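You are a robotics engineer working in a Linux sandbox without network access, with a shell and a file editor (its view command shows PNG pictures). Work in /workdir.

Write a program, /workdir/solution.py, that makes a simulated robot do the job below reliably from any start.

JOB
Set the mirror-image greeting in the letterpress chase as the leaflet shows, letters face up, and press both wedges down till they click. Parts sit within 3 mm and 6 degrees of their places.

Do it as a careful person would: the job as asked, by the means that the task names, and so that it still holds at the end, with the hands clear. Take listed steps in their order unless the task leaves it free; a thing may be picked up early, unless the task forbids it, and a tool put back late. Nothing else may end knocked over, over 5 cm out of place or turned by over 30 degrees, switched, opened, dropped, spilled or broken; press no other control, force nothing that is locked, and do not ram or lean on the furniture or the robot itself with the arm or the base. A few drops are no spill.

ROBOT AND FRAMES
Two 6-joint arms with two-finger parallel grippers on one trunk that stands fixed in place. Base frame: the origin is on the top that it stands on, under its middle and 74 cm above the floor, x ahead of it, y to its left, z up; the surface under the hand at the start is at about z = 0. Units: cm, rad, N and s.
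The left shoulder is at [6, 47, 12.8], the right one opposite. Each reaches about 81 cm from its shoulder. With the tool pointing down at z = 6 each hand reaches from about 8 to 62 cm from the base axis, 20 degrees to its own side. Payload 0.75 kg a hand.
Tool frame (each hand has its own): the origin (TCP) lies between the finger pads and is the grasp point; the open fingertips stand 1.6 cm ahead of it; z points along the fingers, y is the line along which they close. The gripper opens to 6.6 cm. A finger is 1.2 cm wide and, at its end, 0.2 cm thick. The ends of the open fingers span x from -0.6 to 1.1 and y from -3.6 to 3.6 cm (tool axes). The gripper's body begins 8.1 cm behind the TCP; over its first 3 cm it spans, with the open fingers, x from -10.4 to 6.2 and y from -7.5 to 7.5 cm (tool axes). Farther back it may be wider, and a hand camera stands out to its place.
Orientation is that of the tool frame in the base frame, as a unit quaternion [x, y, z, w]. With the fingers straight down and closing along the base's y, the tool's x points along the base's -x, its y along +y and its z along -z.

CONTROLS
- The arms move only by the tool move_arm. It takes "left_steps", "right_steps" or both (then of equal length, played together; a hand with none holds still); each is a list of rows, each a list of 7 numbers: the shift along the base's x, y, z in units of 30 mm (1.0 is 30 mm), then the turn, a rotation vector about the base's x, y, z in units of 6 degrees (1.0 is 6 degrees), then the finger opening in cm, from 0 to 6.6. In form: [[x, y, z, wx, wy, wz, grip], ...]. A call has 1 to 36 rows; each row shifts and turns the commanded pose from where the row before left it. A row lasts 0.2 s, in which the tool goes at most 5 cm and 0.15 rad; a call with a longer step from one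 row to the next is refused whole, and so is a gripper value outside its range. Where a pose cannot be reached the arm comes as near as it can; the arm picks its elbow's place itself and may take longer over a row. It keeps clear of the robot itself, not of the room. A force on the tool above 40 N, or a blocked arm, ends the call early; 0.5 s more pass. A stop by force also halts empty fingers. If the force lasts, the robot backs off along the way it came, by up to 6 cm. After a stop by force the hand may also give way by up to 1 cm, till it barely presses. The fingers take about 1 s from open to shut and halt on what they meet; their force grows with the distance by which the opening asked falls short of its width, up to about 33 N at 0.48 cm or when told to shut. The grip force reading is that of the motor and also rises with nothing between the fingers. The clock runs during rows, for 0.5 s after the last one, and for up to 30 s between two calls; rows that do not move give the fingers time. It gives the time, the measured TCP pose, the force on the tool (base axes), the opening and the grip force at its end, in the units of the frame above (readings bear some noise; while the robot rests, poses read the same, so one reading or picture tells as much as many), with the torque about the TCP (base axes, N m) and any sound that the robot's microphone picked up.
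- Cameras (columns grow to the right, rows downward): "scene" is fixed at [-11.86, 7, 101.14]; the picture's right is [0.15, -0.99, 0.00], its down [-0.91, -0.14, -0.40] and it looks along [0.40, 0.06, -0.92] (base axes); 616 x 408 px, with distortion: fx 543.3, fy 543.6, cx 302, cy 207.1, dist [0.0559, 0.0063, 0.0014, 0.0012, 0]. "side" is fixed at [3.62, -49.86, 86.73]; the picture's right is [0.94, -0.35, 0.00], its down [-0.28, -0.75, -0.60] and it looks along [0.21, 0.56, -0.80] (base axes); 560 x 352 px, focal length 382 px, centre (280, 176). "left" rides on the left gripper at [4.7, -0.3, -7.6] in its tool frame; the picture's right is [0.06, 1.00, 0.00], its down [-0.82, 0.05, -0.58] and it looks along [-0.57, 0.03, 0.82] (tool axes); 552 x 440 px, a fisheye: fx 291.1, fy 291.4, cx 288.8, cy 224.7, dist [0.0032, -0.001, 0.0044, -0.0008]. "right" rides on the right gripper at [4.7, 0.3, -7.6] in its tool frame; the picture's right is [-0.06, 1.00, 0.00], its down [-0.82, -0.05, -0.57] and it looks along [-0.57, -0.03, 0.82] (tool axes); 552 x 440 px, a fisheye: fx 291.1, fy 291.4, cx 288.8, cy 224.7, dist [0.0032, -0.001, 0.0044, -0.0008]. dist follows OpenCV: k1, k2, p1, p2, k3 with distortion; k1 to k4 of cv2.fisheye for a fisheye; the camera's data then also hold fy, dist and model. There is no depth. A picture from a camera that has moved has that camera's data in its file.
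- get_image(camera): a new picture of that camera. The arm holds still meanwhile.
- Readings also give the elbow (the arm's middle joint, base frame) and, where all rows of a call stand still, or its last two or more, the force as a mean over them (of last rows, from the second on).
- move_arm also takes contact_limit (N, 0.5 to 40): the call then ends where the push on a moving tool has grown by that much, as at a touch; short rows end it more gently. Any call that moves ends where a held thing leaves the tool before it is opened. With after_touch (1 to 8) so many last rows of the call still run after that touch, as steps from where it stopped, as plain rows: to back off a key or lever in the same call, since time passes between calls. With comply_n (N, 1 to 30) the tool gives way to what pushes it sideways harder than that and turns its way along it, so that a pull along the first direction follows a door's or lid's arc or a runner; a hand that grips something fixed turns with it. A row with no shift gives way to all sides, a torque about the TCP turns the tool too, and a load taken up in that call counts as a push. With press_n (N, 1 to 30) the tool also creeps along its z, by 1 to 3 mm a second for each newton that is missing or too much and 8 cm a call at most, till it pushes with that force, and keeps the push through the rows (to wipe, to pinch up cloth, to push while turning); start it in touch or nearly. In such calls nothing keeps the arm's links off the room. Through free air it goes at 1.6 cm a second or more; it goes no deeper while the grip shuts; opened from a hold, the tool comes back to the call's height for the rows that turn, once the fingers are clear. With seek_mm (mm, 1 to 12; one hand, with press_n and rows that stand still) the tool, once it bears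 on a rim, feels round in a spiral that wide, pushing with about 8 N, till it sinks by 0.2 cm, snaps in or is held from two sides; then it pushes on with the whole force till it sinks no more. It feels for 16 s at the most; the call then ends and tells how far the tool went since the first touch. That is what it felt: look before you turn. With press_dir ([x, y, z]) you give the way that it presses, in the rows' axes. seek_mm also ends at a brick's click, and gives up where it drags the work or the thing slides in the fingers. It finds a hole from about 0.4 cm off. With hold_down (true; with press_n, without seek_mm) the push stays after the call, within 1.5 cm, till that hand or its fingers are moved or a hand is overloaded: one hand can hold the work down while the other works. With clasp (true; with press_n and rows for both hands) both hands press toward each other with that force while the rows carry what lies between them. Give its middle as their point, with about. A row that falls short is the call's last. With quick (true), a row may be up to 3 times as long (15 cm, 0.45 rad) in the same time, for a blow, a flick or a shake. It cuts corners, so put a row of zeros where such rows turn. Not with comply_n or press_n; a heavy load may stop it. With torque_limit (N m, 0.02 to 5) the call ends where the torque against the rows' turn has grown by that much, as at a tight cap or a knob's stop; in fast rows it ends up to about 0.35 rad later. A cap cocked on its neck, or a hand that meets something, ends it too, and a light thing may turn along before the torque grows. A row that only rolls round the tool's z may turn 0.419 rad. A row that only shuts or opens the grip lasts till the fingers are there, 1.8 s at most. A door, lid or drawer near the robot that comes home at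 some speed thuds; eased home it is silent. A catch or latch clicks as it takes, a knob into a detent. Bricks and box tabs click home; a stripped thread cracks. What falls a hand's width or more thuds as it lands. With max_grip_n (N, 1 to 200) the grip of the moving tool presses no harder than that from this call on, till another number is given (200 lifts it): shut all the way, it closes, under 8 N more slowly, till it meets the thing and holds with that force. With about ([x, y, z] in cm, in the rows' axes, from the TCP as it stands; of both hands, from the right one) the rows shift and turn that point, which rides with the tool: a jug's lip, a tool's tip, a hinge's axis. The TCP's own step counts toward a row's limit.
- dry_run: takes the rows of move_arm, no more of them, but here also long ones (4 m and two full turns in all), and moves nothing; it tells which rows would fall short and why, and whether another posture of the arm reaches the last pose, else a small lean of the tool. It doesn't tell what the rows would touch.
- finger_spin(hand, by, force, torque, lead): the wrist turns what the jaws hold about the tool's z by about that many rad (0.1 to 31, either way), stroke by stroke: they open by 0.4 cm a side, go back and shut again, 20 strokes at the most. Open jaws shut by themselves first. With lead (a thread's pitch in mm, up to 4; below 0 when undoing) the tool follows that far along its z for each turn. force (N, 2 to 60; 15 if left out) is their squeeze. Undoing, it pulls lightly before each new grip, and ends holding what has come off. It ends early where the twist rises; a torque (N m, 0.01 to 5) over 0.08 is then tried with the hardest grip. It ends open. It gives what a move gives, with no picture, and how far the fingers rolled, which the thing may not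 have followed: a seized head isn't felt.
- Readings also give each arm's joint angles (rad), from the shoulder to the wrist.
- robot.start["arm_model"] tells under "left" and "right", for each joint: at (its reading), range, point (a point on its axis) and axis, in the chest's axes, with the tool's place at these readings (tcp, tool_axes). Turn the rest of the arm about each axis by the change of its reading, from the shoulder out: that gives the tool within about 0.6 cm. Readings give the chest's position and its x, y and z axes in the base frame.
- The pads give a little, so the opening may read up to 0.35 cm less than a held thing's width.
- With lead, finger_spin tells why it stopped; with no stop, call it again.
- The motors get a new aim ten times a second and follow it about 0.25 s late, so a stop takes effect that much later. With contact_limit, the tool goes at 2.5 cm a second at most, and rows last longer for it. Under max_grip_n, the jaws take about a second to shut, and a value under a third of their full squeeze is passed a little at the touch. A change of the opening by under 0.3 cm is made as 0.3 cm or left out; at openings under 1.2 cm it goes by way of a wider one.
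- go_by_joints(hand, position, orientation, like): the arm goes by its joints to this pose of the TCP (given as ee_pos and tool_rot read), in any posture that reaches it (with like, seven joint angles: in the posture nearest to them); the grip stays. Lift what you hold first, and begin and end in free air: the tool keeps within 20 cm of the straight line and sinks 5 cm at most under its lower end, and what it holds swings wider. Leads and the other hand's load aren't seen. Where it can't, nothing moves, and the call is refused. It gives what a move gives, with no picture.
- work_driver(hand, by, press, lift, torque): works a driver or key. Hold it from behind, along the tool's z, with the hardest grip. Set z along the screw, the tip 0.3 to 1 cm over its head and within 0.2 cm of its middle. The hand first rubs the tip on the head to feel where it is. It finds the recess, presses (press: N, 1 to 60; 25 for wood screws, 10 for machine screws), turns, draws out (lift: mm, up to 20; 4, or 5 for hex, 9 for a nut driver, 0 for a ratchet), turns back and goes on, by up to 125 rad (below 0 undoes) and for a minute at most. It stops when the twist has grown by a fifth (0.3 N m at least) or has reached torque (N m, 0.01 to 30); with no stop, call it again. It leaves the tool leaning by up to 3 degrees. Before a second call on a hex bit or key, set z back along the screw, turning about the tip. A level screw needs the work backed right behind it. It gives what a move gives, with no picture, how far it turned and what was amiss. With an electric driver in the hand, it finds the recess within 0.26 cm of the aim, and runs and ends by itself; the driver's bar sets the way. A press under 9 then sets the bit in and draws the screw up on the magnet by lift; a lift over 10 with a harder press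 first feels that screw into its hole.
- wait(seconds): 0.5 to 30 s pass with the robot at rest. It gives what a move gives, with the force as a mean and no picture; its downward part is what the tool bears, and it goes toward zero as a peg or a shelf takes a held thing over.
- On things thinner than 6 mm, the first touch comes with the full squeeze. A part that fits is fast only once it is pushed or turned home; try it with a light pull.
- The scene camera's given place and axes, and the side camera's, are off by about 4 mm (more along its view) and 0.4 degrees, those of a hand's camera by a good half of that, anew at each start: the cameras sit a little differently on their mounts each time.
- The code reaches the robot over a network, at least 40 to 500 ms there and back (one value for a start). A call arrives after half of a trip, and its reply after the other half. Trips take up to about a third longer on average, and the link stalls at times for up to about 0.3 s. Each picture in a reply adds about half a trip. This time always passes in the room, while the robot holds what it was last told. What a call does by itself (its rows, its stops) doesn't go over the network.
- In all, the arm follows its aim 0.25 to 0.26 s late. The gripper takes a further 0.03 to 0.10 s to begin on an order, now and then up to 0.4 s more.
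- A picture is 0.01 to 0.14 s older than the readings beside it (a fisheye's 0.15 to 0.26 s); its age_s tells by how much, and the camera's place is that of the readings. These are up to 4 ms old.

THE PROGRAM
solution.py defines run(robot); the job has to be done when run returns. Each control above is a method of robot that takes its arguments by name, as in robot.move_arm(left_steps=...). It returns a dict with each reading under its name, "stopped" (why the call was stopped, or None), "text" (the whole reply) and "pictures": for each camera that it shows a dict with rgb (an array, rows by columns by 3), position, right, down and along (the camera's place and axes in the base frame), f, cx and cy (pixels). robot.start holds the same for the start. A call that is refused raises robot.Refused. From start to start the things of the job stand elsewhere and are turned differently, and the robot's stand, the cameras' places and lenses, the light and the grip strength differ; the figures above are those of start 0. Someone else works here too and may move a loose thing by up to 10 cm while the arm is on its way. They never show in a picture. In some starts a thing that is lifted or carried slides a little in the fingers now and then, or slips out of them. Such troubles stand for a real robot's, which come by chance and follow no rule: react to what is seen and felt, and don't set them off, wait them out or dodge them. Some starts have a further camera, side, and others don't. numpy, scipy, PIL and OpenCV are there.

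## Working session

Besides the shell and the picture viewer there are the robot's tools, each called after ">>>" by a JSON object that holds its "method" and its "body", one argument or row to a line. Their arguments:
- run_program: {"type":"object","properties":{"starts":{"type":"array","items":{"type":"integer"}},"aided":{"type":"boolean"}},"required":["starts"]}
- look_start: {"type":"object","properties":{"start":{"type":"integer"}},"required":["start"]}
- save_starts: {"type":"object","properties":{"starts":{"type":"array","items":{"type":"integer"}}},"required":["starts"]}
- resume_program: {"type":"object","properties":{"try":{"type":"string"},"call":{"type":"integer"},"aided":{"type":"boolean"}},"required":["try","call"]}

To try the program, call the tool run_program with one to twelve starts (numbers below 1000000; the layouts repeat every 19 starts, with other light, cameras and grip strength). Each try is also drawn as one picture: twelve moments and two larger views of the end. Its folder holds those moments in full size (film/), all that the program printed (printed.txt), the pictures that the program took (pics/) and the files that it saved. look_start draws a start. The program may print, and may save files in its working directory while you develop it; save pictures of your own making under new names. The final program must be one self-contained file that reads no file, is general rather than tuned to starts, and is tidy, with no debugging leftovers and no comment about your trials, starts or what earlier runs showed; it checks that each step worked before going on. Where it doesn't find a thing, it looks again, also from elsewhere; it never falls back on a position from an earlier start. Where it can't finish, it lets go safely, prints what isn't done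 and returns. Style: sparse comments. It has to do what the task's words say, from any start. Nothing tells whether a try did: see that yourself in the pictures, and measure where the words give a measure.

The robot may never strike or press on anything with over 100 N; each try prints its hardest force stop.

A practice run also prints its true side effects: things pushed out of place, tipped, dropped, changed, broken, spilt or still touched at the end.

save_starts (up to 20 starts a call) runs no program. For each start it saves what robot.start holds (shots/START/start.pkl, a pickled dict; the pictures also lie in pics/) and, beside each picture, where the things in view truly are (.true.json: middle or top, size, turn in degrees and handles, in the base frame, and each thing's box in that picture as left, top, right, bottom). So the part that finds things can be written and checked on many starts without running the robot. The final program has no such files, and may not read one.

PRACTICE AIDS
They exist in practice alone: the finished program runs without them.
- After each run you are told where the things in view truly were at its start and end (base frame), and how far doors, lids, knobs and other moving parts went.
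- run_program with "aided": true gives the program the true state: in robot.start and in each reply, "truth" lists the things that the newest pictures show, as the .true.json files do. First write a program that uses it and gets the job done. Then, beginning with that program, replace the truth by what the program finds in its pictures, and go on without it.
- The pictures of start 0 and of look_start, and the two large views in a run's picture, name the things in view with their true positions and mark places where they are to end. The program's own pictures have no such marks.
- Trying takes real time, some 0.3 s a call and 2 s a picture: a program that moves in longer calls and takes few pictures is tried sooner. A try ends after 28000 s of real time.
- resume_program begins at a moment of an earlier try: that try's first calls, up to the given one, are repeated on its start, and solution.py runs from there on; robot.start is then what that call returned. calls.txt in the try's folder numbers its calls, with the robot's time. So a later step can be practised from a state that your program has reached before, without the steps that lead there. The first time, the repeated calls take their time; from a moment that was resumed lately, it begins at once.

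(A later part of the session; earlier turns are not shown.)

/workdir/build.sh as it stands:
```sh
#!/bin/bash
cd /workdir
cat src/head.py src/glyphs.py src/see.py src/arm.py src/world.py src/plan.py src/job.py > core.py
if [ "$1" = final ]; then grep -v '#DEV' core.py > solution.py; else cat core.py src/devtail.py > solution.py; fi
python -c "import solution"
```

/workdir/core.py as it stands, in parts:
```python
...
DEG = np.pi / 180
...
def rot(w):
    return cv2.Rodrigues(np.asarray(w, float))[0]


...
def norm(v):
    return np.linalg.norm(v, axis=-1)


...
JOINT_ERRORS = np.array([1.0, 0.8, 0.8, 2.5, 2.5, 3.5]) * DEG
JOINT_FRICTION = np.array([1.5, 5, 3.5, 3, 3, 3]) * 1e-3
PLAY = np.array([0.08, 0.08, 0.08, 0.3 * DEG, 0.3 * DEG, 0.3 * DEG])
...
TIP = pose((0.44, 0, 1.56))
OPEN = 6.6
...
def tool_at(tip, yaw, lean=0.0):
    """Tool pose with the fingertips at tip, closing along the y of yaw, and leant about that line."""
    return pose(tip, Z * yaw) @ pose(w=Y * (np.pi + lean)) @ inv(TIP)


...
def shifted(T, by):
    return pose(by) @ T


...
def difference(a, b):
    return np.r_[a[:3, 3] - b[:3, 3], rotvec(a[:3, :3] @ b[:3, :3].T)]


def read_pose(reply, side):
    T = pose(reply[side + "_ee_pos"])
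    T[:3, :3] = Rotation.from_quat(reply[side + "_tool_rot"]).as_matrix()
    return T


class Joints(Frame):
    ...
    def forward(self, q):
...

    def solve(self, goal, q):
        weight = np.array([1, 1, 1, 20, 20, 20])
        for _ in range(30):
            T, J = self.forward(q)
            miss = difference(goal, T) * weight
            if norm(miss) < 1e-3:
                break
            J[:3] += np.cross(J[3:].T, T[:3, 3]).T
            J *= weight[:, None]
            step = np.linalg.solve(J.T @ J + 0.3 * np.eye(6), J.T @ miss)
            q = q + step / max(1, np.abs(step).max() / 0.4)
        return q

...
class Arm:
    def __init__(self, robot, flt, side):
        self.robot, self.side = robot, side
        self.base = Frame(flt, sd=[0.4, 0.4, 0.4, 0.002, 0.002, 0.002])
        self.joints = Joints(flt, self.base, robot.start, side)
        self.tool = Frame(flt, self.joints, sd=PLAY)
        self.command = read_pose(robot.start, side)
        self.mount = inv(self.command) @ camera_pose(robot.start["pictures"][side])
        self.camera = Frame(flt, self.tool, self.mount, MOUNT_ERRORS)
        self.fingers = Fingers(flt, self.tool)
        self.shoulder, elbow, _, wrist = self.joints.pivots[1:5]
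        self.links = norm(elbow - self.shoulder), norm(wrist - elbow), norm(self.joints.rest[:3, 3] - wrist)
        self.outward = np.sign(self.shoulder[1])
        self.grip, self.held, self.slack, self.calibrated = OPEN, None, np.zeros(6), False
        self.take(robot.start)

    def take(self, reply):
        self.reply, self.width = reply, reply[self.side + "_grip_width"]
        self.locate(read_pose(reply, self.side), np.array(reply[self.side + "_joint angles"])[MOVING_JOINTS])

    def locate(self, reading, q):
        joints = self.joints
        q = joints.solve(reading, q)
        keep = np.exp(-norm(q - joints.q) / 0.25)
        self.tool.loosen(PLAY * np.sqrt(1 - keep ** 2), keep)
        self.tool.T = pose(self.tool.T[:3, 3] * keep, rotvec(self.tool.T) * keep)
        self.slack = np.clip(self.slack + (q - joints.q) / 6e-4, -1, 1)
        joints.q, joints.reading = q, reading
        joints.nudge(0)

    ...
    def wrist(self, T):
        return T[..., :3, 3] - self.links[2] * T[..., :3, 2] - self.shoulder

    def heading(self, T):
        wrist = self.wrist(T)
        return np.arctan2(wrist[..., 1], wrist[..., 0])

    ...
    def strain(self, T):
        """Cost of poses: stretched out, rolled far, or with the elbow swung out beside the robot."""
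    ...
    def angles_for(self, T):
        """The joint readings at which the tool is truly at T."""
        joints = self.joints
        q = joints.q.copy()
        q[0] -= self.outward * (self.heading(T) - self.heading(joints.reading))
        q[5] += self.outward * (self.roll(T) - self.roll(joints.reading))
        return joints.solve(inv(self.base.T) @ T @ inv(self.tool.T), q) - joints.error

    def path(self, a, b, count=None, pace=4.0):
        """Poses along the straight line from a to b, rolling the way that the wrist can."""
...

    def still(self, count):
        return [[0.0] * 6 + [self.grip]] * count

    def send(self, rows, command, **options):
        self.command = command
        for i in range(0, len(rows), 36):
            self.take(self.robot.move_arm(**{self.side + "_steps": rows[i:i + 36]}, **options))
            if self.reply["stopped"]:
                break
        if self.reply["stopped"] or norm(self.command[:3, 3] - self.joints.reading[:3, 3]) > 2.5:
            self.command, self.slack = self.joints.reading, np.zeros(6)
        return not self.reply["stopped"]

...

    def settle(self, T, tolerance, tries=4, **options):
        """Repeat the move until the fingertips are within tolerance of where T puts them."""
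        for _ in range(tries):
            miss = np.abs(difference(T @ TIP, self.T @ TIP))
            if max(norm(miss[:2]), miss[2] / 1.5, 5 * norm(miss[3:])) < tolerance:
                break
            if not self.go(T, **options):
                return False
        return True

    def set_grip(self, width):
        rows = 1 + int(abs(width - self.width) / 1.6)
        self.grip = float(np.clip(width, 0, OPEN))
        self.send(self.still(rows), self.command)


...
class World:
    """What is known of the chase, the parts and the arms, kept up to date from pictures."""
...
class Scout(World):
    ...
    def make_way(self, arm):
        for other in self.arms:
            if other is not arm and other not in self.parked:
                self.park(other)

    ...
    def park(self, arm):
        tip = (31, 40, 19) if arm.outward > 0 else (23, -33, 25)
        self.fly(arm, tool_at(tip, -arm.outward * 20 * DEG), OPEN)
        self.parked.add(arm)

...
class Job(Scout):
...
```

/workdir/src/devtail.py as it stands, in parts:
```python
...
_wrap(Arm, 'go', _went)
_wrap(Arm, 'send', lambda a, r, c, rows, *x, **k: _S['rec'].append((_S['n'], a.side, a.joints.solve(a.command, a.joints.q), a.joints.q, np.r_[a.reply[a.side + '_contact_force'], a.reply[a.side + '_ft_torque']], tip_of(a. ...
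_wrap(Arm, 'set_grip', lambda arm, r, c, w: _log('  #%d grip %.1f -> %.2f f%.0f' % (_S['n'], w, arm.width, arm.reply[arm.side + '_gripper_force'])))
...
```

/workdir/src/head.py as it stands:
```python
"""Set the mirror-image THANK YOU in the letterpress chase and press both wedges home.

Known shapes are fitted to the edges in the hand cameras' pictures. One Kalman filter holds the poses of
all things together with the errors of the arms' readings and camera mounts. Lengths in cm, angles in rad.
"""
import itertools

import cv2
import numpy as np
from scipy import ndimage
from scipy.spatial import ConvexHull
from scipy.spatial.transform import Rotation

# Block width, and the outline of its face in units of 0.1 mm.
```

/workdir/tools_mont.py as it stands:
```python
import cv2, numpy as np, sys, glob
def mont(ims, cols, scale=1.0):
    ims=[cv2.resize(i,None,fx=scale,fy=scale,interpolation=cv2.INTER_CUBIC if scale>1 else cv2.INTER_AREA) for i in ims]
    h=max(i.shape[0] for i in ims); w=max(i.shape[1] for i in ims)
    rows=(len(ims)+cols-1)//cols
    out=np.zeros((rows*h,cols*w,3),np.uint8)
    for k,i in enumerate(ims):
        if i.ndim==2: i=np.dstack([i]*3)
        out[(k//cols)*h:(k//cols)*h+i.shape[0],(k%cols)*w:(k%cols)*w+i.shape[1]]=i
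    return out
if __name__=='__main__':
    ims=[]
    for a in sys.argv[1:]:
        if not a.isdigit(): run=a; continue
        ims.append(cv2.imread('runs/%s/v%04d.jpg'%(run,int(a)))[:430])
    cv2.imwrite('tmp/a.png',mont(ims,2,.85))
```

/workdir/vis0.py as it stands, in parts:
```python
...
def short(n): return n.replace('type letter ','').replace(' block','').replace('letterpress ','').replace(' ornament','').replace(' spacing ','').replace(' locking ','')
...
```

View /workdir/start0/pics/000_scene.png

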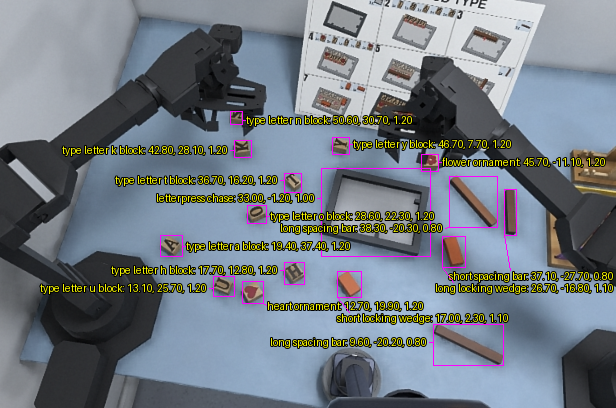

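```bash
cd /workdir && ls runs/004_start0 runs/005_start0 runs/007_start0 | head -60; cat runs/004_start0/log.txt | sed -n 1,140p | cut -c1-220
```

```text
runs/004_start0:
calls.txt
film
film.png
log.txt
pics
printed.txt
solution.py
v0007.jpg
v0009.jpg
v0011.jpg
v0015.jpg
v0017.jpg
v0019.jpg
v0021.jpg
v0023.jpg
v0025.jpg
v0027.jpg
v0030.jpg
v0035.jpg
v0040.jpg
v0042.jpg
v0045.jpg
v0048.jpg
v0051.jpg
v0055.jpg
v0059.jpg
v0061.jpg
v0065.jpg
v0068.jpg
v0072.jpg
v0075.jpg
v0079.jpg
v0082.jpg
v0085.jpg
v0089.jpg
v0093.jpg
v0097.jpg
v0101.jpg
v0104.jpg
v0108.jpg
v0111.jpg
v0114.jpg
v0117.jpg
v0119.jpg
v0124.jpg
v0128.jpg
v0131.jpg
v0134.jpg
v0137.jpg
v0140.jpg
v0143.jpg
v0147.jpg
v0151.jpg
v0155.jpg
v0158.jpg
v0162.jpg
v0165.jpg
v0168.jpg
v0171.jpg
#0 t0 OVERVIEW
#0 t0 PARK left
   #1 move_arm says: left joints allow a turn about the tool's z of: [3.491, -2.443]
  #1 go l (35.5 28.1 19.8) miss(-0.05 0.04 0.01) (0.1 0.1 -0.0) w6.59 F(-6 4 -4)
   #2 move_arm says: left joints allow a turn about the tool's z of: [2.967, -3.142]
  #2 go l (31.0 40.0 19.0) miss(0.24 -0.19 0.07) (-0.5 0.1 -0.0) w6.59 F(9 -3 3)
#2 t3 PARK right
   #3 move_arm says: right joints allow a turn about the tool's z of: [2.094, -4.014]
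  #3 go r (34.4 -5.4 19.5) miss(0.01 0.00 -0.02) (0.0 0.0 0.0) w6.59 F(3 4 3)
   #4 move_arm says: right joints allow a turn about the tool's z of: [2.618, -3.316]
  #4 go r (23.0 -33.0 25.0) miss(0.03 0.29 0.89) (0.8 0.3 -0.3) w6.59 F(7 5 4)
#5 t6 INSPECT (33.0 -1.1 0.0) right
   #6 move_arm says: right joints allow a turn about the tool's z of: [2.967, -2.967]
  #6 go r (30.9 -4.6 17.0) miss(-0.27 -0.40 -0.22) (-0.3 0.6 0.0) w6.59 F(-8 -15 -6)
  #7 look r ch:280/0.82 +Y,w2,fl
#7 t10 INSPECT (32.9 -1.2 0.0) right
   #8 move_arm says: right joints allow a turn about the tool's z of: [1.571, -4.363]
  #8 go r (30.9 -4.7 14.0) miss(0.12 0.23 -0.64) (-0.8 -1.0 -0.1) w6.59 F(11 17 2)
  #9 look r ch:253/0.88 +w1
#9 t14 INSPECT (32.8 -1.4 0.0) right
   #10 move_arm says: right joints allow a turn about the tool's z of: [4.014, -1.92]
  #10 go r (30.8 -4.9 12.0) miss(-0.10 -0.02 0.92) (-0.1 2.0 -0.2) w6.59 F(-3 -6 -0)
  #11 look r ch:240/0.97
#11 t19 INSPECT (32.8 -1.4 0.0) left
#11 t19 PARK right
   #12 move_arm says: right joints allow a turn about the tool's z of: [4.014, -1.92]
  #12 go r (30.6 -4.8 12.9) miss(-0.06 -0.14 -0.01) (-0.1 0.1 -0.1) w6.59 F(-3 -5 -1)
   #13 move_arm says: right joints allow a turn about the tool's z of: [2.618, -3.316]
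  #13 go r (23.0 -33.0 25.0) miss(0.19 -0.07 0.31) (0.8 -0.9 0.4) w6.59 F(6 5 5)
   #14 move_arm says: left joints allow a turn about the tool's z of: [2.967, -2.967]
  #14 go l (29.0 5.6 17.0) miss(0.02 0.59 -0.17) (0.3 0.1 -0.0) w6.59 F(-5 9 -2)
  #15 look l ch:278/0.97
#15 t27 INSPECT (33.1 -1.5 -0.0) left
   #16 move_arm says: left joints allow a turn about the tool's z of: [4.363, -1.571]
  #16 go l (31.2 2.0 14.0) miss(-0.13 -0.29 -0.15) (0.6 -1.1 -0.2) w6.59 F(-9 15 -5)
  #17 look l ch:251/1.00 +O
#17 t31 INSPECT (33.2 -1.6 -0.0) left
   #18 move_arm says: left joints allow a turn about the tool's z of: [1.92, -4.014]
  #18 go l (31.2 1.9 12.0) miss(-0.07 0.17 -0.14) (-0.3 1.7 0.2) w6.59 F(-10 14 -5)
  #19 look l ch:234/0.92 +H
#19 t37 FIND 15
#19 t37 INSPECT (36.9 16.1 1.2)
   #20 move_arm says: left joints allow a turn about the tool's z of: [2.094, -4.014]
  #20 go l (36.9 16.1 11.0) miss(-0.15 -0.06 -0.30) (0.4 0.8 -0.1) w6.59 F(11 -11 0)
  #21 look l ch:203/0.98 +T
#21 t39 INSPECT (43.1 28.0 1.2)
   #22 move_arm says: left joints allow a turn about the tool's z of: [2.094, -3.84]
  #22 go l (43.1 28.0 11.0) miss(-0.14 -0.03 -0.10) (-0.4 -0.2 -0.0) w6.59 F(9 -4 -1)
  #23 look l ch:63/0.92 +K,N
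#23 t41 INSPECT (19.8 37.5 1.2)
   #24 move_arm says: left joints allow a turn about the tool's z of: [2.443, -3.491]
  #24 go l (23.0 35.2 11.0) miss(0.27 -0.12 0.39) (-1.0 -0.5 -0.1) w6.59 F(6 -5 -1)
  #25 look l ch:19/0.68 w2:30/0.63 +A
#25 t44 INSPECT (13.4 25.8 1.2)
   #26 move_arm says: left joints allow a turn about the tool's z of: [2.269, -3.665]
  #26 go l (14.7 22.0 11.0) miss(0.10 0.57 0.00) (-0.0 0.6 0.1) w6.59 F(-1 8 -0)
  #27 look l +U,he
#27 t47 INSPECT (9.4 -20.0 1.2)
   #28 move_arm says: left joints allow a turn about the tool's z of: [2.094, -3.84]
  #28 go l (22.5 26.8 11.0) miss(-0.45 -0.30 -0.03) (0.1 0.5 -0.2) w6.59 F(4 -10 0)
   #29 move_arm says: left joints allow a turn about the tool's z of: [2.618, -3.316]
  #29 go l (9.0 -12.0 11.0) miss(-0.20 0.06 -0.55) (0.2 0.3 -0.1) w6.59 F(-2 16 -2)
  #30 look l +b1
#30 t52 INSPECT (38.0 -20.3 1.2)
#30 t52 PARK left
   #31 move_arm says: left joints allow a turn about the tool's z of: [2.618, -3.316]
  #31 go l (8.9 -12.0 10.4) miss(-0.08 -0.01 0.01) (-0.2 -0.0 0.0) w6.59 F(-3 14 -1)
   #32 move_arm says: left joints allow a turn about the tool's z of: [2.967, -2.967]
  #32 go l (29.8 26.2 16.8) miss(0.28 -0.12 0.09) (-0.2 0.0 -0.1) w6.59 F(8 -7 1)
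   #33 move_arm says: left joints allow a turn about the tool's z of: [2.967, -3.142]
  #33 go l (31.0 40.0 19.0) miss(-0.30 -0.06 0.18) (-0.0 -0.2 0.1) w6.59 F(8 -3 2)
   #34 move_arm says: right joints allow a turn about the tool's z of: [2.618, -3.316]
  #34 go r (38.0 -20.3 11.0) miss(-0.32 -0.48 -0.20) (-0.2 0.4 0.0) w6.59 F(-8 -7 -1)
  #35 look r ch:47/0.94 w1:16/0.62 +b2,b3
#35 t61 FIND 1
  plans [(1.3, 'l', 'in'), (1.3, 'l', 'in'), (1.5, 'l', 'in')]
   #36 dry_run says: every row is in reach
#36 t61 PICK left K (-0.4 0.0 2.9)lean0 yaw180
#36 t61 PARK right
   #37 move_arm says: right joints allow a turn about the tool's z of: [2.618, -3.316]
  #37 go r (37.7 -20.7 10.9) miss(-0.05 -0.01 0.04) (0.0 0.0 -0.1) w6.59 F(-7 -7 -0)
   #38 move_arm says: right joints allow a turn about the tool's z of: [2.618, -3.316]
  #38 go r (23.0 -33.0 25.0) miss(-0.13 0.09 0.56) (0.3 -0.3 -0.2) w6.59 F(5 4 3)
   #39 move_arm says: left joints allow a turn about the tool's z of: [3.665, -2.269]
  #39 go l (43.2 27.7 6.5) miss(-0.17 -0.46 -0.05) (0.4 -0.1 -0.4) w5.00 F(-9 4 -1)
  #40 look l K:64/0.94 tip-in-part(0.24 -0.34 6.41) lean0.5
   #41 move_arm says: left joints allow a turn about the tool's z of: [3.665, -2.269]
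  #41 go l (43.2 27.7 3.1) miss(0.14 0.13 -0.08) (-0.3 -0.4 -0.2) w5.00 F(2 0 5)
  #42 look l K:74/0.92 tip-in-part(-0.09 0.18 2.99) lean0.5
   #43 move_arm says: left joints allow a turn about the tool's z of: [3.665, -2.269]
  #43 go l (43.2 27.7 1.4) miss(-0.13 0.08 0.00) (0.4 -0.2 0.6) w5.00 F(1 -1 4)
   #44 move_arm says: left joints allow a turn about the tool's z of: [3.665, -2.269]
  #44 go l (43.2 27.7 1.4) miss(0.07 -0.04 -0.05) (-0.2 0.2 -0.4) w5.00 F(0 -0 2)
  #45 look l K:74/0.88 tip-in-part(0.06 0.04 1.30) lean0.3
   #46 move_arm says: left joints allow a turn about the tool's z of: [3.665, -2.269]
  #46 grip 0.0 -> 2.88 f33
   #47 move_arm says: left joints allow a turn about the tool's z of: [3.665, -2.269]
  #47 go l (43.2 27.6 6.5) miss(-0.03 -0.16 -0.97) (0.7 1.3 -0.2) w2.88 F(2 -0 -6)
  #48 look l K:59/0.85 tip-in-part(0.05 -0.00 1.29) lean1.4
#48 t76 INSERT left K (-6.9 4.4 0.8)
   #49 move_arm says: left joints allow a turn about the tool's z of: [3.665, -2.269]
  #49 go l (43.0 27.7 6.5) miss(-0.00 -0.07 0.12) (-0.0 -0.0 -0.0) w2.88 F(2 0 -7)
   #50 move_arm says: left joints allow a turn about the tool's z of: [5.411, -0.524]
  #50 go l (37.6 4.4 6.5) miss(-0.25 0.03 0.42) (1.0 -0.3 -0.4) w2.88 F(-11 14 -2)
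  #51 look l ch:113/0.85 K:59/0.81 K est(0.12 -0.33 4.80) y-0.4 t1.1 true(0.18 -0.38 4.70) y0 t3 tip-in-part(0.05 -0.00 1.28) lean1.6
   #52 move_arm says: left joints allow a turn about the tool's z of: [5.411, -0.524]
  #52 go l (37.6 4.4 4.8) miss(0.18 -0.01 -0.01) (-0.2 0.2 0.0) w2.88 F(1 -2 4)
   #53 move_arm says: left joints allow a turn about the tool's z of: [5.411, -0.524]
  #53 go l (37.6 4.4 4.8) miss(-0.05 0.01 -0.32) (0.1 0.2 0.3) w2.88 F(8 -11 1)
   #54 move_arm says: left joints allow a turn about the tool's z of: [5.411, -0.524]
  #54 go l (37.6 4.4 4.8) miss(-0.25 -0.07 -0.21) (0.7 0.4 -0.5) w2.88 F(8 -11 -3)
  #55 look l ch:88/0.84 K:58/0.81 K est(0.20 -0.46 2.48) y-0.4 t0.5 true(0.29 -0.47 2.40) y0 t2 tip-in-part(0.05 -0.00 1.28) lean1.8
   #56 move_arm says: left joints allow a turn about the tool's z of: [5.411, -0.524]
  #56 go l (37.6 4.4 4.5) miss(-0.02 0.14 0.36) (-0.2 -0.2 0.2) w2.88 F(5 -6 -2)
   #57 move_arm says: left joints allow a turn about the tool's z of: [5.411, -0.524]
  #57 go l (37.6 4.4 4.5) miss(-0.03 0.09 0.19) (-0.2 0.0 0.0) w2.88 F(5 -6 2)
   #58 move_arm says: left joints allow a turn about the tool's z of: [5.411, -0.524]
  #58 go l (37.6 4.4 4.5) miss(0.12 -0.12 0.17) (-0.2 -0.1 0.2) w2.88 F(-8 12 -1)
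  #59 look l ch:89/0.84 K:58/0.81 K est(0.60 -0.55 2.55) y0.2 t0.4 true(0.59 -0.54 2.50) y1 t2 tip-in-part(0.05 -0.00 1.28) lean2.0
   #60 move_arm says: left joints allow a turn about the tool's z of: [5.411, -0.524]
  #60 go l (37.6 4.4 2.2) miss(0.07 -0.06 -0.04) (-0.1 -0.1 -0.3) w2.88 F(4 -3 10)
  #61 look l ch:54/0.76 K:59/0.81 K est(0.54 -0.46 0.05) y-0.5 t0.3 true(0.59 -0.54 0.00) y0 t2 tip-in-part(0.04 -0.00 1.28) lean1.9
   #62 move_arm says: left joints allow a turn about the tool's z of: [5.411, -0.524]
  #62 go l (38.2 5.0 2.2) miss(0.39 -0.47 -0.02) (0.1 0.5 -0.4) w2.88 F(-10 10 3)
   #63 move_arm says: left joints allow a turn about the tool's z of: [5.411, -0.524]
  #63 go l (38.2 5.0 2.2) miss(0.14 -0.14 -0.04) (0.2 0.2 -0.4) w2.88 F(2 -5 4)
   #64 move_arm says: left joints allow a turn about the tool's z of: [5.411, -0.524]
  #64 go l (38.2 5.0 2.2) miss(0.14 -0.11 -0.05) (-0.2 -0.1 -0.2) w2.88 F(7 -14 2)
  #65 look l ch:56/0.84 K:59/0.80 K est(0.07 -0.01 0.06) y-0.3 t0.3 true(0.05 -0.09 0.00) y0 t2 tip-in-part(0.03 -0.01 1.27) lean1.6
#65 t94 RELEASE left
   #66 move_arm says: left joints allow a turn about the tool's z of: [5.411, -0.524]
  #66 grip 4.4 -> 4.39 f0
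   #67 move_arm says: left joints allow a turn about the tool's z of: [5.411, -0.524]
  #67 go l (38.0 4.9 6.5) miss(-1.07 0.76 -0.86) (1.0 0.2 1.7) w4.39 F(2 -2 -6)
  #68 look l ch:113/0.93 K:68/0.93 K est(0.05 -0.05 0.00) y-0.2 t0.0 true(0.05 -0.09 0.00) y0 t0
#68 t98 FIND 1
  plans [(0.5, 'l', 'in'), (0.6, 'l', 'in'), (0.7, 'l', 'in')]
   #69 dry_run says: every row is in reach
#69 t98 PICK left N (0.2 0.0 3.0)lean8 yaw-0
   #70 move_arm says: left joints allow a turn about the tool's z of: [5.411, -0.524]
```

```bash
cd /workdir && cat c2.py; python - <<'E'
import pickle,numpy as np
np.set_printoptions(suppress=True,precision=1,linewidth=200)
R=pickle.load(open('runs/007_start0/rec.pkl','rb'))
f=lambda v,k='%6.1f':''.join(k%x for x in np.clip(v,-99,99))
for r in R[:30]:
    print(r[0][0],'%-7s'%r[1],'c',f(r[2]*1e3),' q',f(r[3]*1e3),' lag',f((r[2]-r[3])*1e3),' F',f(r[5],'%4.0f'))
E
ls runs/00[4-5]*/rec.pkl; sed -n 1,12p runs/004_start0/calls.txt | cut -c1-300; cat runs/004_start0/printed.txt
```

```text
import pickle,numpy as np,cv2
from tools_mont import mont
ims=[]
for s in (0,9):
    R=pickle.load(open(f'runs/007_start{s}/rec.pkl','rb')); n=len(R)//4
    for b in range(4):
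        B=R[b*n:(b+1)*n]
        for j in range(6):
            im=np.full((170,260,3),255,np.uint8); c=np.array([r[2][j] for r in B])*1e3; q=np.array([r[3][j] for r in B])*1e3
            lag=c-q; m=(lag.max()+lag.min())/2
            for g in range(-20,21,10): cv2.line(im,(0,85-g*3),(260,85-g*3),(220,220,220))
            pts=[(int(8+i*9),int(85-(l-m)*3)) for i,l in enumerate(lag)]
            for i,(p,r) in enumerate(zip(pts,B)):
                if i: cv2.line(im,pts[i-1],p,(180,180,180))
                cv2.circle(im,p,2,{'up':(0,150,0),'down':(0,0,255),'wait':(0,0,0),'start':(0,0,0)}.get(r[1],(255,0,0)),-1)
            cv2.putText(im,'s%d %s j%d m%.0f'%(s,B[0][0],j,m),(3,12),0,.45,(0,0,0)); cv2.rectangle(im,(0,0),(259,169),(0,0,0)); ims.append(im)
cv2.imwrite('tmp/a.png',mont(ims,6))
l start   c    0.0   0.0   0.0   0.0   0.0   0.0  q   -2.3 -29.4  67.6   2.1 -37.9  -3.7  lag    2.3  29.4 -67.6  -2.1  37.9   3.7  F  -10  17  -3
l up      c    2.0  -6.4  -4.0   4.0   4.0   4.0  q   -2.2 -22.7  37.4   2.1 -14.4   0.2  lag    4.2  16.3 -41.4   1.9  18.4   3.8  F  -11  19  -4
l up      c    4.0 -12.8  -8.0   8.0   8.0   8.0  q    0.5 -21.2  27.6   3.2 -10.4   4.9  lag    3.5   8.4 -35.6   4.8  18.4   3.1  F   -9  17  -4
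l up      c    6.0 -19.2 -12.0  12.0  12.0  12.0  q    5.3 -20.6  14.6   2.9  -1.0   9.7  lag    0.7   1.4 -26.6   9.1  13.0   2.3  F   -6  11  -2
l up      c    8.0 -25.6 -16.0  16.0  16.0  16.0  q    5.4 -22.1  11.9  12.3  -1.9  12.0  lag    2.6  -3.5 -27.9   3.7  17.9   4.0  F   -6  12  -5
l up      c   10.0 -32.0 -20.0  20.0  20.0  20.0  q    8.7 -21.7   2.6  15.1   6.7  23.7  lag    1.3 -10.3 -22.6   4.9  13.3  -3.7  F   -1   3  -4
l up      c   12.0 -38.4 -24.0  24.0  24.0  24.0  q    9.3 -19.9  -4.1  20.7  11.0  24.6  lag    2.7 -18.5 -19.9   3.3  13.0  -0.6  F   12 -21   3
l wait    c   12.0 -38.4 -24.0  24.0  24.0  24.0  q    9.6 -20.5  -4.3  20.7  11.8  24.9  lag    2.4 -17.9 -19.7   3.3  12.2  -0.9  F   11 -18   2
l wait    c   12.0 -38.4 -24.0  24.0  24.0  24.0  q   10.6 -23.9   1.4  20.4   6.7  25.8  lag    1.4 -14.5 -25.4   3.6  17.3  -1.8  F    9 -16   2
l down    c   10.0 -32.0 -20.0  20.0  20.0  20.0  q    9.8 -24.4   2.3  17.6   6.6  25.0  lag    0.2  -7.6 -22.3   2.4  13.4  -5.0  F   -3   7  -4
l down    c    8.0 -25.6 -16.0  16.0  16.0  16.0  q   10.7 -23.5  -4.7  15.7   8.6  19.9  lag   -2.7  -2.1 -11.3   0.3   7.4  -3.9  F  -11  18  -4
l down    c    6.0 -19.2 -12.0  12.0  12.0  12.0  q   10.0 -17.6  -4.6  14.5   4.1  14.8  lag   -4.0  -1.6  -7.4  -2.5   7.9  -2.8  F   -9  16  -2
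l down    c    4.0 -12.8  -8.0   8.0   8.0   8.0  q    8.5 -12.6 -10.4   3.6   8.9   9.0  lag   -4.5  -0.2   2.4   4.4  -0.9  -1.0  F    1  -2   5
l down    c    2.0  -6.4  -4.0   4.0   4.0   4.0  q    6.8 -15.4  21.2   2.9 -12.7   7.3  lag   -4.8   9.0 -25.2   1.1  16.7  -3.3  F  -10  17  -2
l down    c    0.0   0.0   0.0   0.0   0.0   0.0  q    5.2 -14.2  21.4  -1.2 -12.3   3.6  lag   -5.2  14.2 -21.4   1.2  12.3  -3.6  F   -2   2   2
l down    c   -2.0   6.4   4.0  -4.0  -4.0  -4.0  q    1.2 -10.9  29.4  -2.2 -19.3  -0.3  lag   -3.2  17.3 -25.4  -1.8  15.3  -3.7  F    1  -3   4
l down    c   -4.0  12.8   8.0  -8.0  -8.0  -8.0  q    1.6   0.2  29.2  -8.6 -22.5   0.1  lag   -5.6  12.6 -21.2   0.6  14.5  -8.1  F   -4   8   1
l down    c   -6.0  19.2  12.0 -12.0 -12.0 -12.0  q    0.2   9.9  28.8 -14.8 -21.3  -1.2  lag   -6.2   9.3 -16.8   2.8   9.3 -10.8  F    2  -3   4
l down    c   -8.0  25.6  16.0 -16.0 -16.0 -16.0  q   -1.3   8.4  43.6 -17.7 -34.5 -12.7  lag   -6.7  17.2 -27.6   1.7  18.5  -3.3  F    0  -1   4
l down    c  -10.0  32.0  20.0 -20.0 -20.0 -20.0  q   -3.5  24.4  42.2 -21.0 -36.2 -16.5  lag   -6.5   7.6 -22.2   1.0  16.2  -3.5  F  -12  19  -2
l wait    c  -10.0  32.0  20.0 -20.0 -20.0 -20.0  q   -3.9  25.4  40.3 -21.0 -35.3 -17.0  lag   -6.1   6.6 -20.3   1.0  15.3  -3.0  F   -9  16  -1
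l jump2   c   10.0 -32.0 -20.0  20.0  20.0  20.0  q    9.4 -14.8  13.5  15.3   4.5  18.4  lag    0.6 -17.2 -33.5   4.7  15.5   1.6  F    3  -3  -6
l jump2   c  -10.0  32.0  20.0 -20.0 -20.0 -20.0  q   -3.1  12.0  56.3 -21.2 -40.6  -8.2  lag   -6.9  20.0 -36.3   1.2  20.6 -11.8  F    2  -1   4
l jump5   c   10.0 -32.0 -20.0  20.0  20.0  20.0  q   11.5 -21.0  27.2  10.6  -6.7  22.3  lag   -1.5 -11.0 -47.2   9.4  26.7  -2.3  F    3  -3  -5
l jump5   c  -10.0  32.0  20.0 -20.0 -20.0 -20.0  q   -5.2  24.4  41.6 -17.7 -30.1 -10.5  lag   -4.8   7.6 -21.6  -2.3  10.1  -9.5  F  -12  19  -1
l jump12  c   10.0 -32.0 -20.0  20.0  20.0  20.0  q   11.9  -6.5   2.5  12.8  10.3  22.9  lag   -1.9 -25.5 -22.5   7.2   9.7  -2.9  F    2  -3  -6
l jump12  c  -10.0  32.0  20.0 -20.0 -20.0 -20.0  q   -6.9  22.0  45.4 -16.5 -33.0 -12.2  lag   -3.1  10.0 -25.4  -3.5  13.0  -7.8  F   -9  14   0
l start   c    0.0   0.0   0.0   0.0   0.0   0.0  q  -12.0  30.2 -17.9  21.6  24.9 -14.1  lag   12.0 -30.2  17.9 -21.6 -24.9  14.1  F    3 -14  -2
l up      c    2.0  -6.4  -4.0   4.0   4.0   4.0  q  -10.8  19.4 -17.0  21.2  25.1 -11.5  lag   12.8 -25.8  13.0 -17.2 -21.1  15.5  F    3 -14  -2
l up      c    4.0 -12.8  -8.0   8.0   8.0   8.0  q   -8.7   6.8 -12.9  25.0  23.7  -9.4  lag   12.7 -19.6   4.9 -17.0 -15.7  17.4  F    2 -10  -2
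runs/005_start0/rec.pkl
runs/005_start9/rec.pkl
1 1.1 s move_arm
2 2.7 s move_arm
3 3.8 s move_arm
4 6.3 s move_arm
5 6.5 s get_image
6 9.7 s move_arm
7 10.1 s get_image
8 14.1 s move_arm
9 14.2 s get_image
10 19.3 s move_arm
11 19.5 s get_image
12 21.1 s move_arm
Not done: cannot reach the first long bar
calls 236 sim 287 real 248 cpu 25
```

```bash
cd /workdir && ./build.sh && cat > c4.py <<'E'
import pickle,numpy as np
from core import *
np.set_printoptions(suppress=True,precision=2,linewidth=200)
import glob
st=pickle.load(open('shots/0/start.pkl','rb'))
class R: start=st
w=World(R()); print(w.arms[0].links, w.arms[0].shoulder, st['arm_model']['left']['range'])
f=lambda v,k='%6.1f':''.join(k%x for x in np.clip(v,-99,99))
for s in (0,9):
    Rr=pickle.load(open(f'runs/007_start{s}/rec.pkl','rb')); n=len(Rr)//4
    st=pickle.load(open(f'shots/{s}/start.pkl','rb'))
    R.start=st; w=World(R())
    for b in range(4):
        B=Rr[b*n:(b+1)*n]; a=w.arms[b//2]
        tip,yaw,lean=(((34,-2*a.outward,7),-a.outward*20,0),((18,8*a.outward,7),-a.outward*150,10))[b%2]
        T=tool_at(tip,yaw*DEG,lean*DEG); q0=a.angles_for(T)
        print(s,a.side,'d',norm(a.wrist(T)).round(1),'q0',q0, 'reading-vs-ik', np.std([r[4]-r[3] for r in B],0)*1e3)
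        if s==0 and b in(0,1,2):
          for r in B[1:20]:
            Tc=a.joints.forward(q0+r[2])[0]@TIP; Tq=a.joints.forward(q0+r[3])[0]@TIP
            d=difference(Tq,Tc); h=a.heading(T); d[:3]=rot(-Z*h)@d[:3]; d[3:]=rot(-Z*h)@d[3:]
            print('  %-6s'%r[1],f(d[:3]*10),f(d[3:]/DEG),' lag',f((r[2]-r[3])*1e3))
E
python c4.py
```

```text
(np.float64(30.587554658716996), np.float64(29.99984333292426), np.float64(19.972165631197832)) [ 6.02 47.   12.81] [[-3.05433, 3.05433], [-1.81514, 1.22173], [0.0, 0.0], [0.03491, 3.10669], [-3.05433, 3.05433], [-1.8326, 2.19911], [-3.05433, 3.05433]]
0 left d 58.9 q0 [1.05 0.87 0.67 0.   1.6  0.7 ] reading-vs-ik [0.62 1.38 2.65 0.72 1.92 1.02]
  up       -3.7   2.8  -3.2    0.1   0.4   0.0  lag    4.2  16.3 -41.4   1.9  18.4   3.8
  up       -2.8   3.0  -5.9    0.3   0.5   0.0  lag    3.5   8.4 -35.6   4.8  18.4   3.1
  up       -2.5   2.4  -7.2    0.5   0.7  -0.1  lag    0.7   1.4 -26.6   9.1  13.0   2.3
  up       -1.8   2.3 -10.4    0.2   0.8  -0.1  lag    2.6  -3.5 -27.9   3.7  17.9   4.0
  up       -1.9   1.8 -12.6    0.3   1.1   0.3  lag    1.3 -10.3 -22.6   4.9  13.3  -3.7
  up       -1.7   2.3 -16.4    0.2   1.5   0.2  lag    2.7 -18.5 -19.9   3.3  13.0  -0.6
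  wait     -1.8   2.1 -16.0    0.2   1.5   0.2  lag    2.4 -17.9 -19.7   3.3  12.2  -0.9
  wait     -1.7   1.6 -15.8    0.2   1.3   0.2  lag    1.4 -14.5 -25.4   3.6  17.3  -1.8
  down     -1.7   0.6 -11.0    0.1   0.9   0.3  lag    0.2  -7.6 -22.3   2.4  13.4  -5.0
  down     -0.7  -1.5  -4.6    0.0   0.3   0.1  lag   -2.7  -2.1 -11.3   0.3   7.4  -3.9
  down      0.1  -2.8  -3.1   -0.1   0.1  -0.1  lag   -4.0  -1.6  -7.4  -2.5   7.9  -2.8
  down      0.2  -1.6   0.6    0.3  -0.1  -0.2  lag   -4.5  -0.2   2.4   4.4  -0.9  -1.0
  down     -1.1  -2.5  -2.5    0.1  -0.0  -0.1  lag   -4.8   9.0 -25.2   1.1  16.7  -3.3
  down     -1.0  -2.7   1.6    0.1  -0.3  -0.1  lag   -5.2  14.2 -21.4   1.2  12.3  -3.6
  down     -1.0  -2.2   2.2   -0.1  -0.4   0.0  lag   -3.2  17.3 -25.4  -1.8  15.3  -3.7
  down     -0.5  -3.0   0.8    0.0  -0.3   0.1  lag   -5.6  12.6 -21.2   0.6  14.5  -8.1
  down     -0.9  -2.9   0.3    0.2  -0.1   0.3  lag   -6.2   9.3 -16.8   2.8   9.3 -10.8
  down     -0.7  -3.4   1.5    0.1  -0.5  -0.2  lag   -6.7  17.2 -27.6   1.7  18.5  -3.3
  down     -0.8  -3.5  -2.3    0.1  -0.1  -0.2  lag   -6.5   7.6 -22.2   1.0  16.2  -3.5
0 left d 44.6 q0 [ 1.37  0.29  1.68 -0.18  1.23 -1.18] reading-vs-ik [0.76 0.57 0.8  1.05 1.13 1.44]
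  up       -2.4   2.0  -7.3   -0.9   2.1   0.4  lag   12.8 -25.8  13.0 -17.2 -21.1  15.5
  up       -3.5   1.9  -7.0   -0.9   1.9   0.2  lag   12.7 -19.6   4.9 -17.0 -15.7  17.4
  up       -4.7   1.0  -9.5   -0.7   2.3   0.0  lag    8.7 -23.0   0.4 -13.6 -14.9  16.0
  up       -5.7   1.8  -9.8   -0.6   2.4   0.3  lag   10.0 -22.2  -2.4 -12.1 -15.9  10.8
  up       -5.6   1.3 -10.4   -0.9   2.6   0.2  lag   11.0 -25.4   0.8 -16.7 -19.5  15.9
  up       -5.0   2.3 -10.4   -0.8   2.7  -0.0  lag   12.4 -27.2   3.4 -14.6 -20.5  21.0
  wait     -4.6   2.0  -9.6   -0.8   2.6  -0.0  lag   11.5 -26.1   4.6 -14.5 -20.9  20.2
  wait     -4.5   1.9  -9.0   -0.7   2.5  -0.1  lag   11.1 -24.4   4.3 -14.4 -20.4  19.9
  down     -2.2   0.4  -5.2   -0.9   1.6   0.1  lag    9.1 -17.6   8.6 -17.4 -17.2  15.1
  down     -1.4  -0.6  -1.6   -0.9   1.2   0.3  lag    6.5 -11.8  13.1 -17.2 -21.5  11.2
  down     -0.9  -0.6   1.4   -1.2   0.9  -0.1  lag    9.1  -4.6  14.0 -22.6 -21.7  22.0
  down     -1.1  -1.3   2.1   -1.0   0.5   0.0  lag    6.2   0.8   8.3 -19.9 -15.7  15.4
  down     -0.5  -1.9   3.0   -0.9   0.5   0.3  lag    3.8   0.3  12.3 -18.0 -19.5   8.6
  down     -1.3  -1.9   3.7   -1.1   0.5   0.3  lag    5.6   2.8  11.4 -22.2 -22.0  12.1
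  down     -1.2  -2.1   3.6   -1.0   0.5   0.1  lag    3.8   2.9  10.6 -19.6 -20.9  12.6
  down     -0.8  -1.0   3.6   -1.1   0.6   0.3  lag    7.5   0.8  13.9 -21.4 -23.1  14.6
  down     -1.0  -1.0   2.8   -1.0   0.7   0.1  lag    6.1  -0.5  12.7 -18.8 -22.2  15.7
  down     -0.8  -0.9   2.5   -0.8   0.5   0.3  lag    5.0  -0.2  11.1 -16.1 -18.9  10.6
  down     -0.7  -2.2   3.2   -1.1   0.6  -0.0  lag    4.5   0.6  12.9 -21.8 -21.9  18.3
0 right d 58.9 q0 [1.05 0.87 0.67 0.   1.6  0.7 ] reading-vs-ik [0.51 1.55 2.7  0.99 2.15 0.98]
  up       -3.0  -1.3  -1.7    0.5   0.4  -0.2  lag    5.7  11.5 -27.5  -9.1   9.1   2.1
  up       -2.7  -2.8  -1.7    0.2   0.5  -0.1  lag    6.2   5.6 -16.5  -3.3   1.7   4.5
  up       -2.7  -2.0 -10.2    0.4   0.8   0.0  lag    5.9   2.0 -38.1  -6.3  22.5   6.2
  up       -4.5  -1.5 -14.4    0.3   1.6   0.1  lag    4.8  -5.2 -38.6  -5.9  15.8   7.0
  up       -3.1  -2.2 -13.3    0.2   1.3  -0.0  lag    5.2  -6.7 -31.8  -3.6  15.7   4.8
  up       -2.9  -1.5 -15.0    0.1   1.3   0.1  lag    3.2  -7.4 -36.0  -1.8  20.1   4.8
  wait     -2.9  -1.4 -14.0    0.2   1.2   0.1  lag    3.5  -5.2 -36.9  -3.1  20.3   5.3
  wait     -3.0  -1.0 -13.1    0.2   1.2   0.1  lag    3.3  -2.5 -38.8  -4.3  21.2   5.0
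  down     -3.1   0.5 -11.5    0.3   1.0  -0.0  lag    1.3   1.5 -41.3  -5.8  23.0   1.0
  down     -4.0   2.3  -5.9    0.5   0.7  -0.1  lag   -0.9  12.2 -42.7  -8.5  18.5  -3.2
  down     -2.6   2.6  -1.1    0.3   0.1  -0.2  lag   -2.7  15.5 -32.9  -5.0  15.2  -6.8
  down     -4.9   3.1  -5.3    0.6   0.4  -0.2  lag   -1.6  24.3 -63.7 -10.3  32.3  -5.1
  down     -4.1   2.4   0.6    0.7  -0.2  -0.3  lag    0.4  33.1 -60.4 -12.4  30.7  -5.1
  down     -2.7   1.9   4.0    0.7  -0.6   0.1  lag    1.2  33.3 -49.5 -12.1  26.9   3.5
  down     -3.5   2.3   1.9    0.7  -0.1   0.0  lag    0.4  27.7 -46.0 -11.7  20.8   0.7
  down     -3.1   1.9   2.2    0.5  -0.2  -0.1  lag    0.1  27.2 -44.0  -9.1  20.8  -1.7
  down     -2.8   2.0   2.4    0.8  -0.1  -0.2  lag    1.7  22.5 -34.7 -13.7  14.3  -2.1
  down     -2.9   3.1   1.8    0.6  -0.4   0.1  lag   -1.4  28.9 -48.8 -10.7  26.4   0.8
  down     -3.1   2.0   3.7    0.6  -0.3   0.1  lag    0.7  29.3 -43.4 -10.9  19.6   2.6
0 right d 44.6 q0 [ 1.37  0.29  1.68 -0.18  1.23 -1.18] reading-vs-ik [0.79 0.89 1.   0.96 1.04 1.22]
9 left d 58.9 q0 [1.05 0.87 0.67 0.   1.6  0.7 ] reading-vs-ik [0.69 1.52 2.78 0.91 2.21 0.78]
9 left d 44.7 q0 [ 1.37  0.29  1.68 -0.18  1.23 -1.19] reading-vs-ik [0.69 0.86 1.   0.76 1.07 1.04]
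9 right d 58.9 q0 [1.05 0.87 0.67 0.   1.6  0.7 ] reading-vs-ik [0.61 1.21 2.37 1.02 1.52 1.04]
9 right d 44.6 q0 [ 1.37  0.29  1.68 -0.18  1.23 -1.18] reading-vs-ik [0.61 0.81 1.08 1.14 1.18 1.12]
```

```bash
cd /workdir && python - <<'E'
import re
s=open('src/arm.py').read()
s=s.replace("JOINT_FRICTION = np.array([1.5, 5, 3.5, 3, 3, 3]) * 1e-3","JOINT_FRICTION = np.array([2, 12, 5, 2, 2, 2]) * 1e-3")
s=s.replace('''    def solve(self, goal, q):
        weight = np.array([1, 1, 1, 20, 20, 20])
''','''    def solve(self, goal, q, tilt=20, free=1.0):
        weight = np.array([1, 1, 1, tilt, tilt, 20])
''').replace("J *= weight[:, None]\n","J *= weight[:, None] * free\n")
s=s.replace("self.grip, self.held, self.slack, self.calibrated = OPEN, None, np.zeros(6), False","self.grip, self.held, self.sag = OPEN, None, np.zeros(6)")
s=s.replace("        self.slack = np.clip(self.slack + (q - joints.q) / 6e-4, -1, 1)\n","")
a=s.index("    def send(self"); b=s.index("    def settle(self")
s=s[:a]+'''    def anchor(self):
        """Command the pose that is read, so that the steps from here on add up to known aims."""
        names = "_ee_pos", "_tool_rot", "_joint angles"
        position, orientation, like = ([float(x) for x in self.reply[self.side + name]] for name in names)
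        self.command = read_pose(self.reply, self.side)
        self.take(self.robot.go_by_joints(hand=self.side, position=position, orientation=orientation, like=like))

    def send(self, aims, rest=1, **options):
        """Pass through the aims, each given as joint angles. True unless the move was cut short."""
        rows = []
        for q in aims:
            start, self.command = self.command, self.joints.forward(q)[0]
            rows += self.rows(self.path(start, self.command, pace=4.8))
        rows += [[0.0] * 6 + [self.grip]] * rest
        for i in range(0, len(rows), 36):
            self.take(self.robot.move_arm(**{self.side + "_steps": rows[i:i + 36]}, **options))
            if self.reply["stopped"] or "out of reach" in self.reply["text"]:
                self.command = self.joints.reading
                return False
        return True

    def go(self, T, grip=None, pace=3.5, touching=False, **options):
        """One straight move to T, allowing for the joints' sag and friction."""
        self.grip = self.grip if grip is None else float(np.clip(grip, 0, OPEN))
        joints = self.joints
        start, goal = joints.q, self.angles_for(T)
        end = joints.forward(goal)[0]
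        if abs(goal - start)[1] < 0.004 and abs(goal - start).max() < 0.03:
            end = joints.forward(joints.solve(end, start, 3, np.arange(6) != 1))[0]
        angles = [start]
        for step in self.path(joints.reading, end, pace=pace)[1:]:
            angles.append(joints.solve(step, angles[-1]))
        ways = np.clip(np.diff(angles, axis=0) / 1e-3, -1, 1)
        aims = angles + self.sag + JOINT_FRICTION * np.r_[ways[:1], ways]
        done = self.send(aims[int(len(aims) < 3):], **options)
        if done and not touching:
            lag, moved = aims[-1] - joints.q, joints.q - start
            sliding = (moved * ways[-1] > 1e-3) & (np.abs(ways[-1]) == 1)
            sag = np.where(sliding, lag - JOINT_FRICTION * ways[-1], lag + np.clip(self.sag - lag, -JOINT_FRICTION, JOINT_FRICTION))
            self.sag = self.sag + (sag - self.sag) * (0.9 if norm(moved) > 0.2 else 0.6)
        return done

'''+s[b:]
s=s.replace('''    def still(self, count):
        return [[0.0] * 6 + [self.grip]] * count

''','')
s=s.replace("self.send(self.still(rows), self.command)","self.send([], rows)")
open('src/arm.py','w').write(s)
d=open('src/devtail.py').read()
d=d.replace("len(rows), a.held","len(rows), a.held")
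open('src/devtail.py','w').write(d)
E
cat > src/exp_ctl.py <<'E'

import pickle
def run(robot):
    j=Job(robot); rec=[]; rng=np.random.default_rng(1)
    for a in j.arms:
        a.anchor(); print(a.reply['text'][:300], difference(a.command,a.joints.reading))
    for a in j.arms: j.park(a)
    for a in j.arms:
        for k in range(9):
            while True:
                T=tool_at((rng.uniform(18,42),a.outward*rng.uniform(-8,28),11),rng.uniform(-3,3),rng.uniform(-.2,.2))
                if a.strain(T)<3: break
            def go(T,tag,**kw):
                q0=a.joints.q; s0=a.sag; a.go(T,**kw)
                rec.append(dict(side=a.side,tag=tag,q0=q0,q=a.joints.q,goal=a.angles_for(T),c=a.joints.solve(a.command,a.joints.q),sag=s0,miss=difference(a.T@TIP,T@TIP),d=norm(a.wrist(T))))
            j.make_way(a); j.parked.discard(a); go(T,'far')
            T=shifted(T,(0,0,-3)); go(T,'down',pace=1.5); go(T,'again'); go(T,'again2')
            T=shifted(T,(*rng.normal(0,.15,2),0)); go(T,'small')
            T=shifted(T,(0,0,-2.2)); go(T,'down2',pace=1.2); go(T,'again3')
            T=shifted(T,(*rng.normal(0,.45,2),0)); go(T,'slide',pace=1.2)
            T=shifted(T,(0,0,5)); go(T,'up',pace=1.2)
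    pickle.dump(rec,open('rec.pkl','wb'))
E
./build.sh && cat core.py src/exp_ctl.py > solution.py
```

```text
(no output)
```

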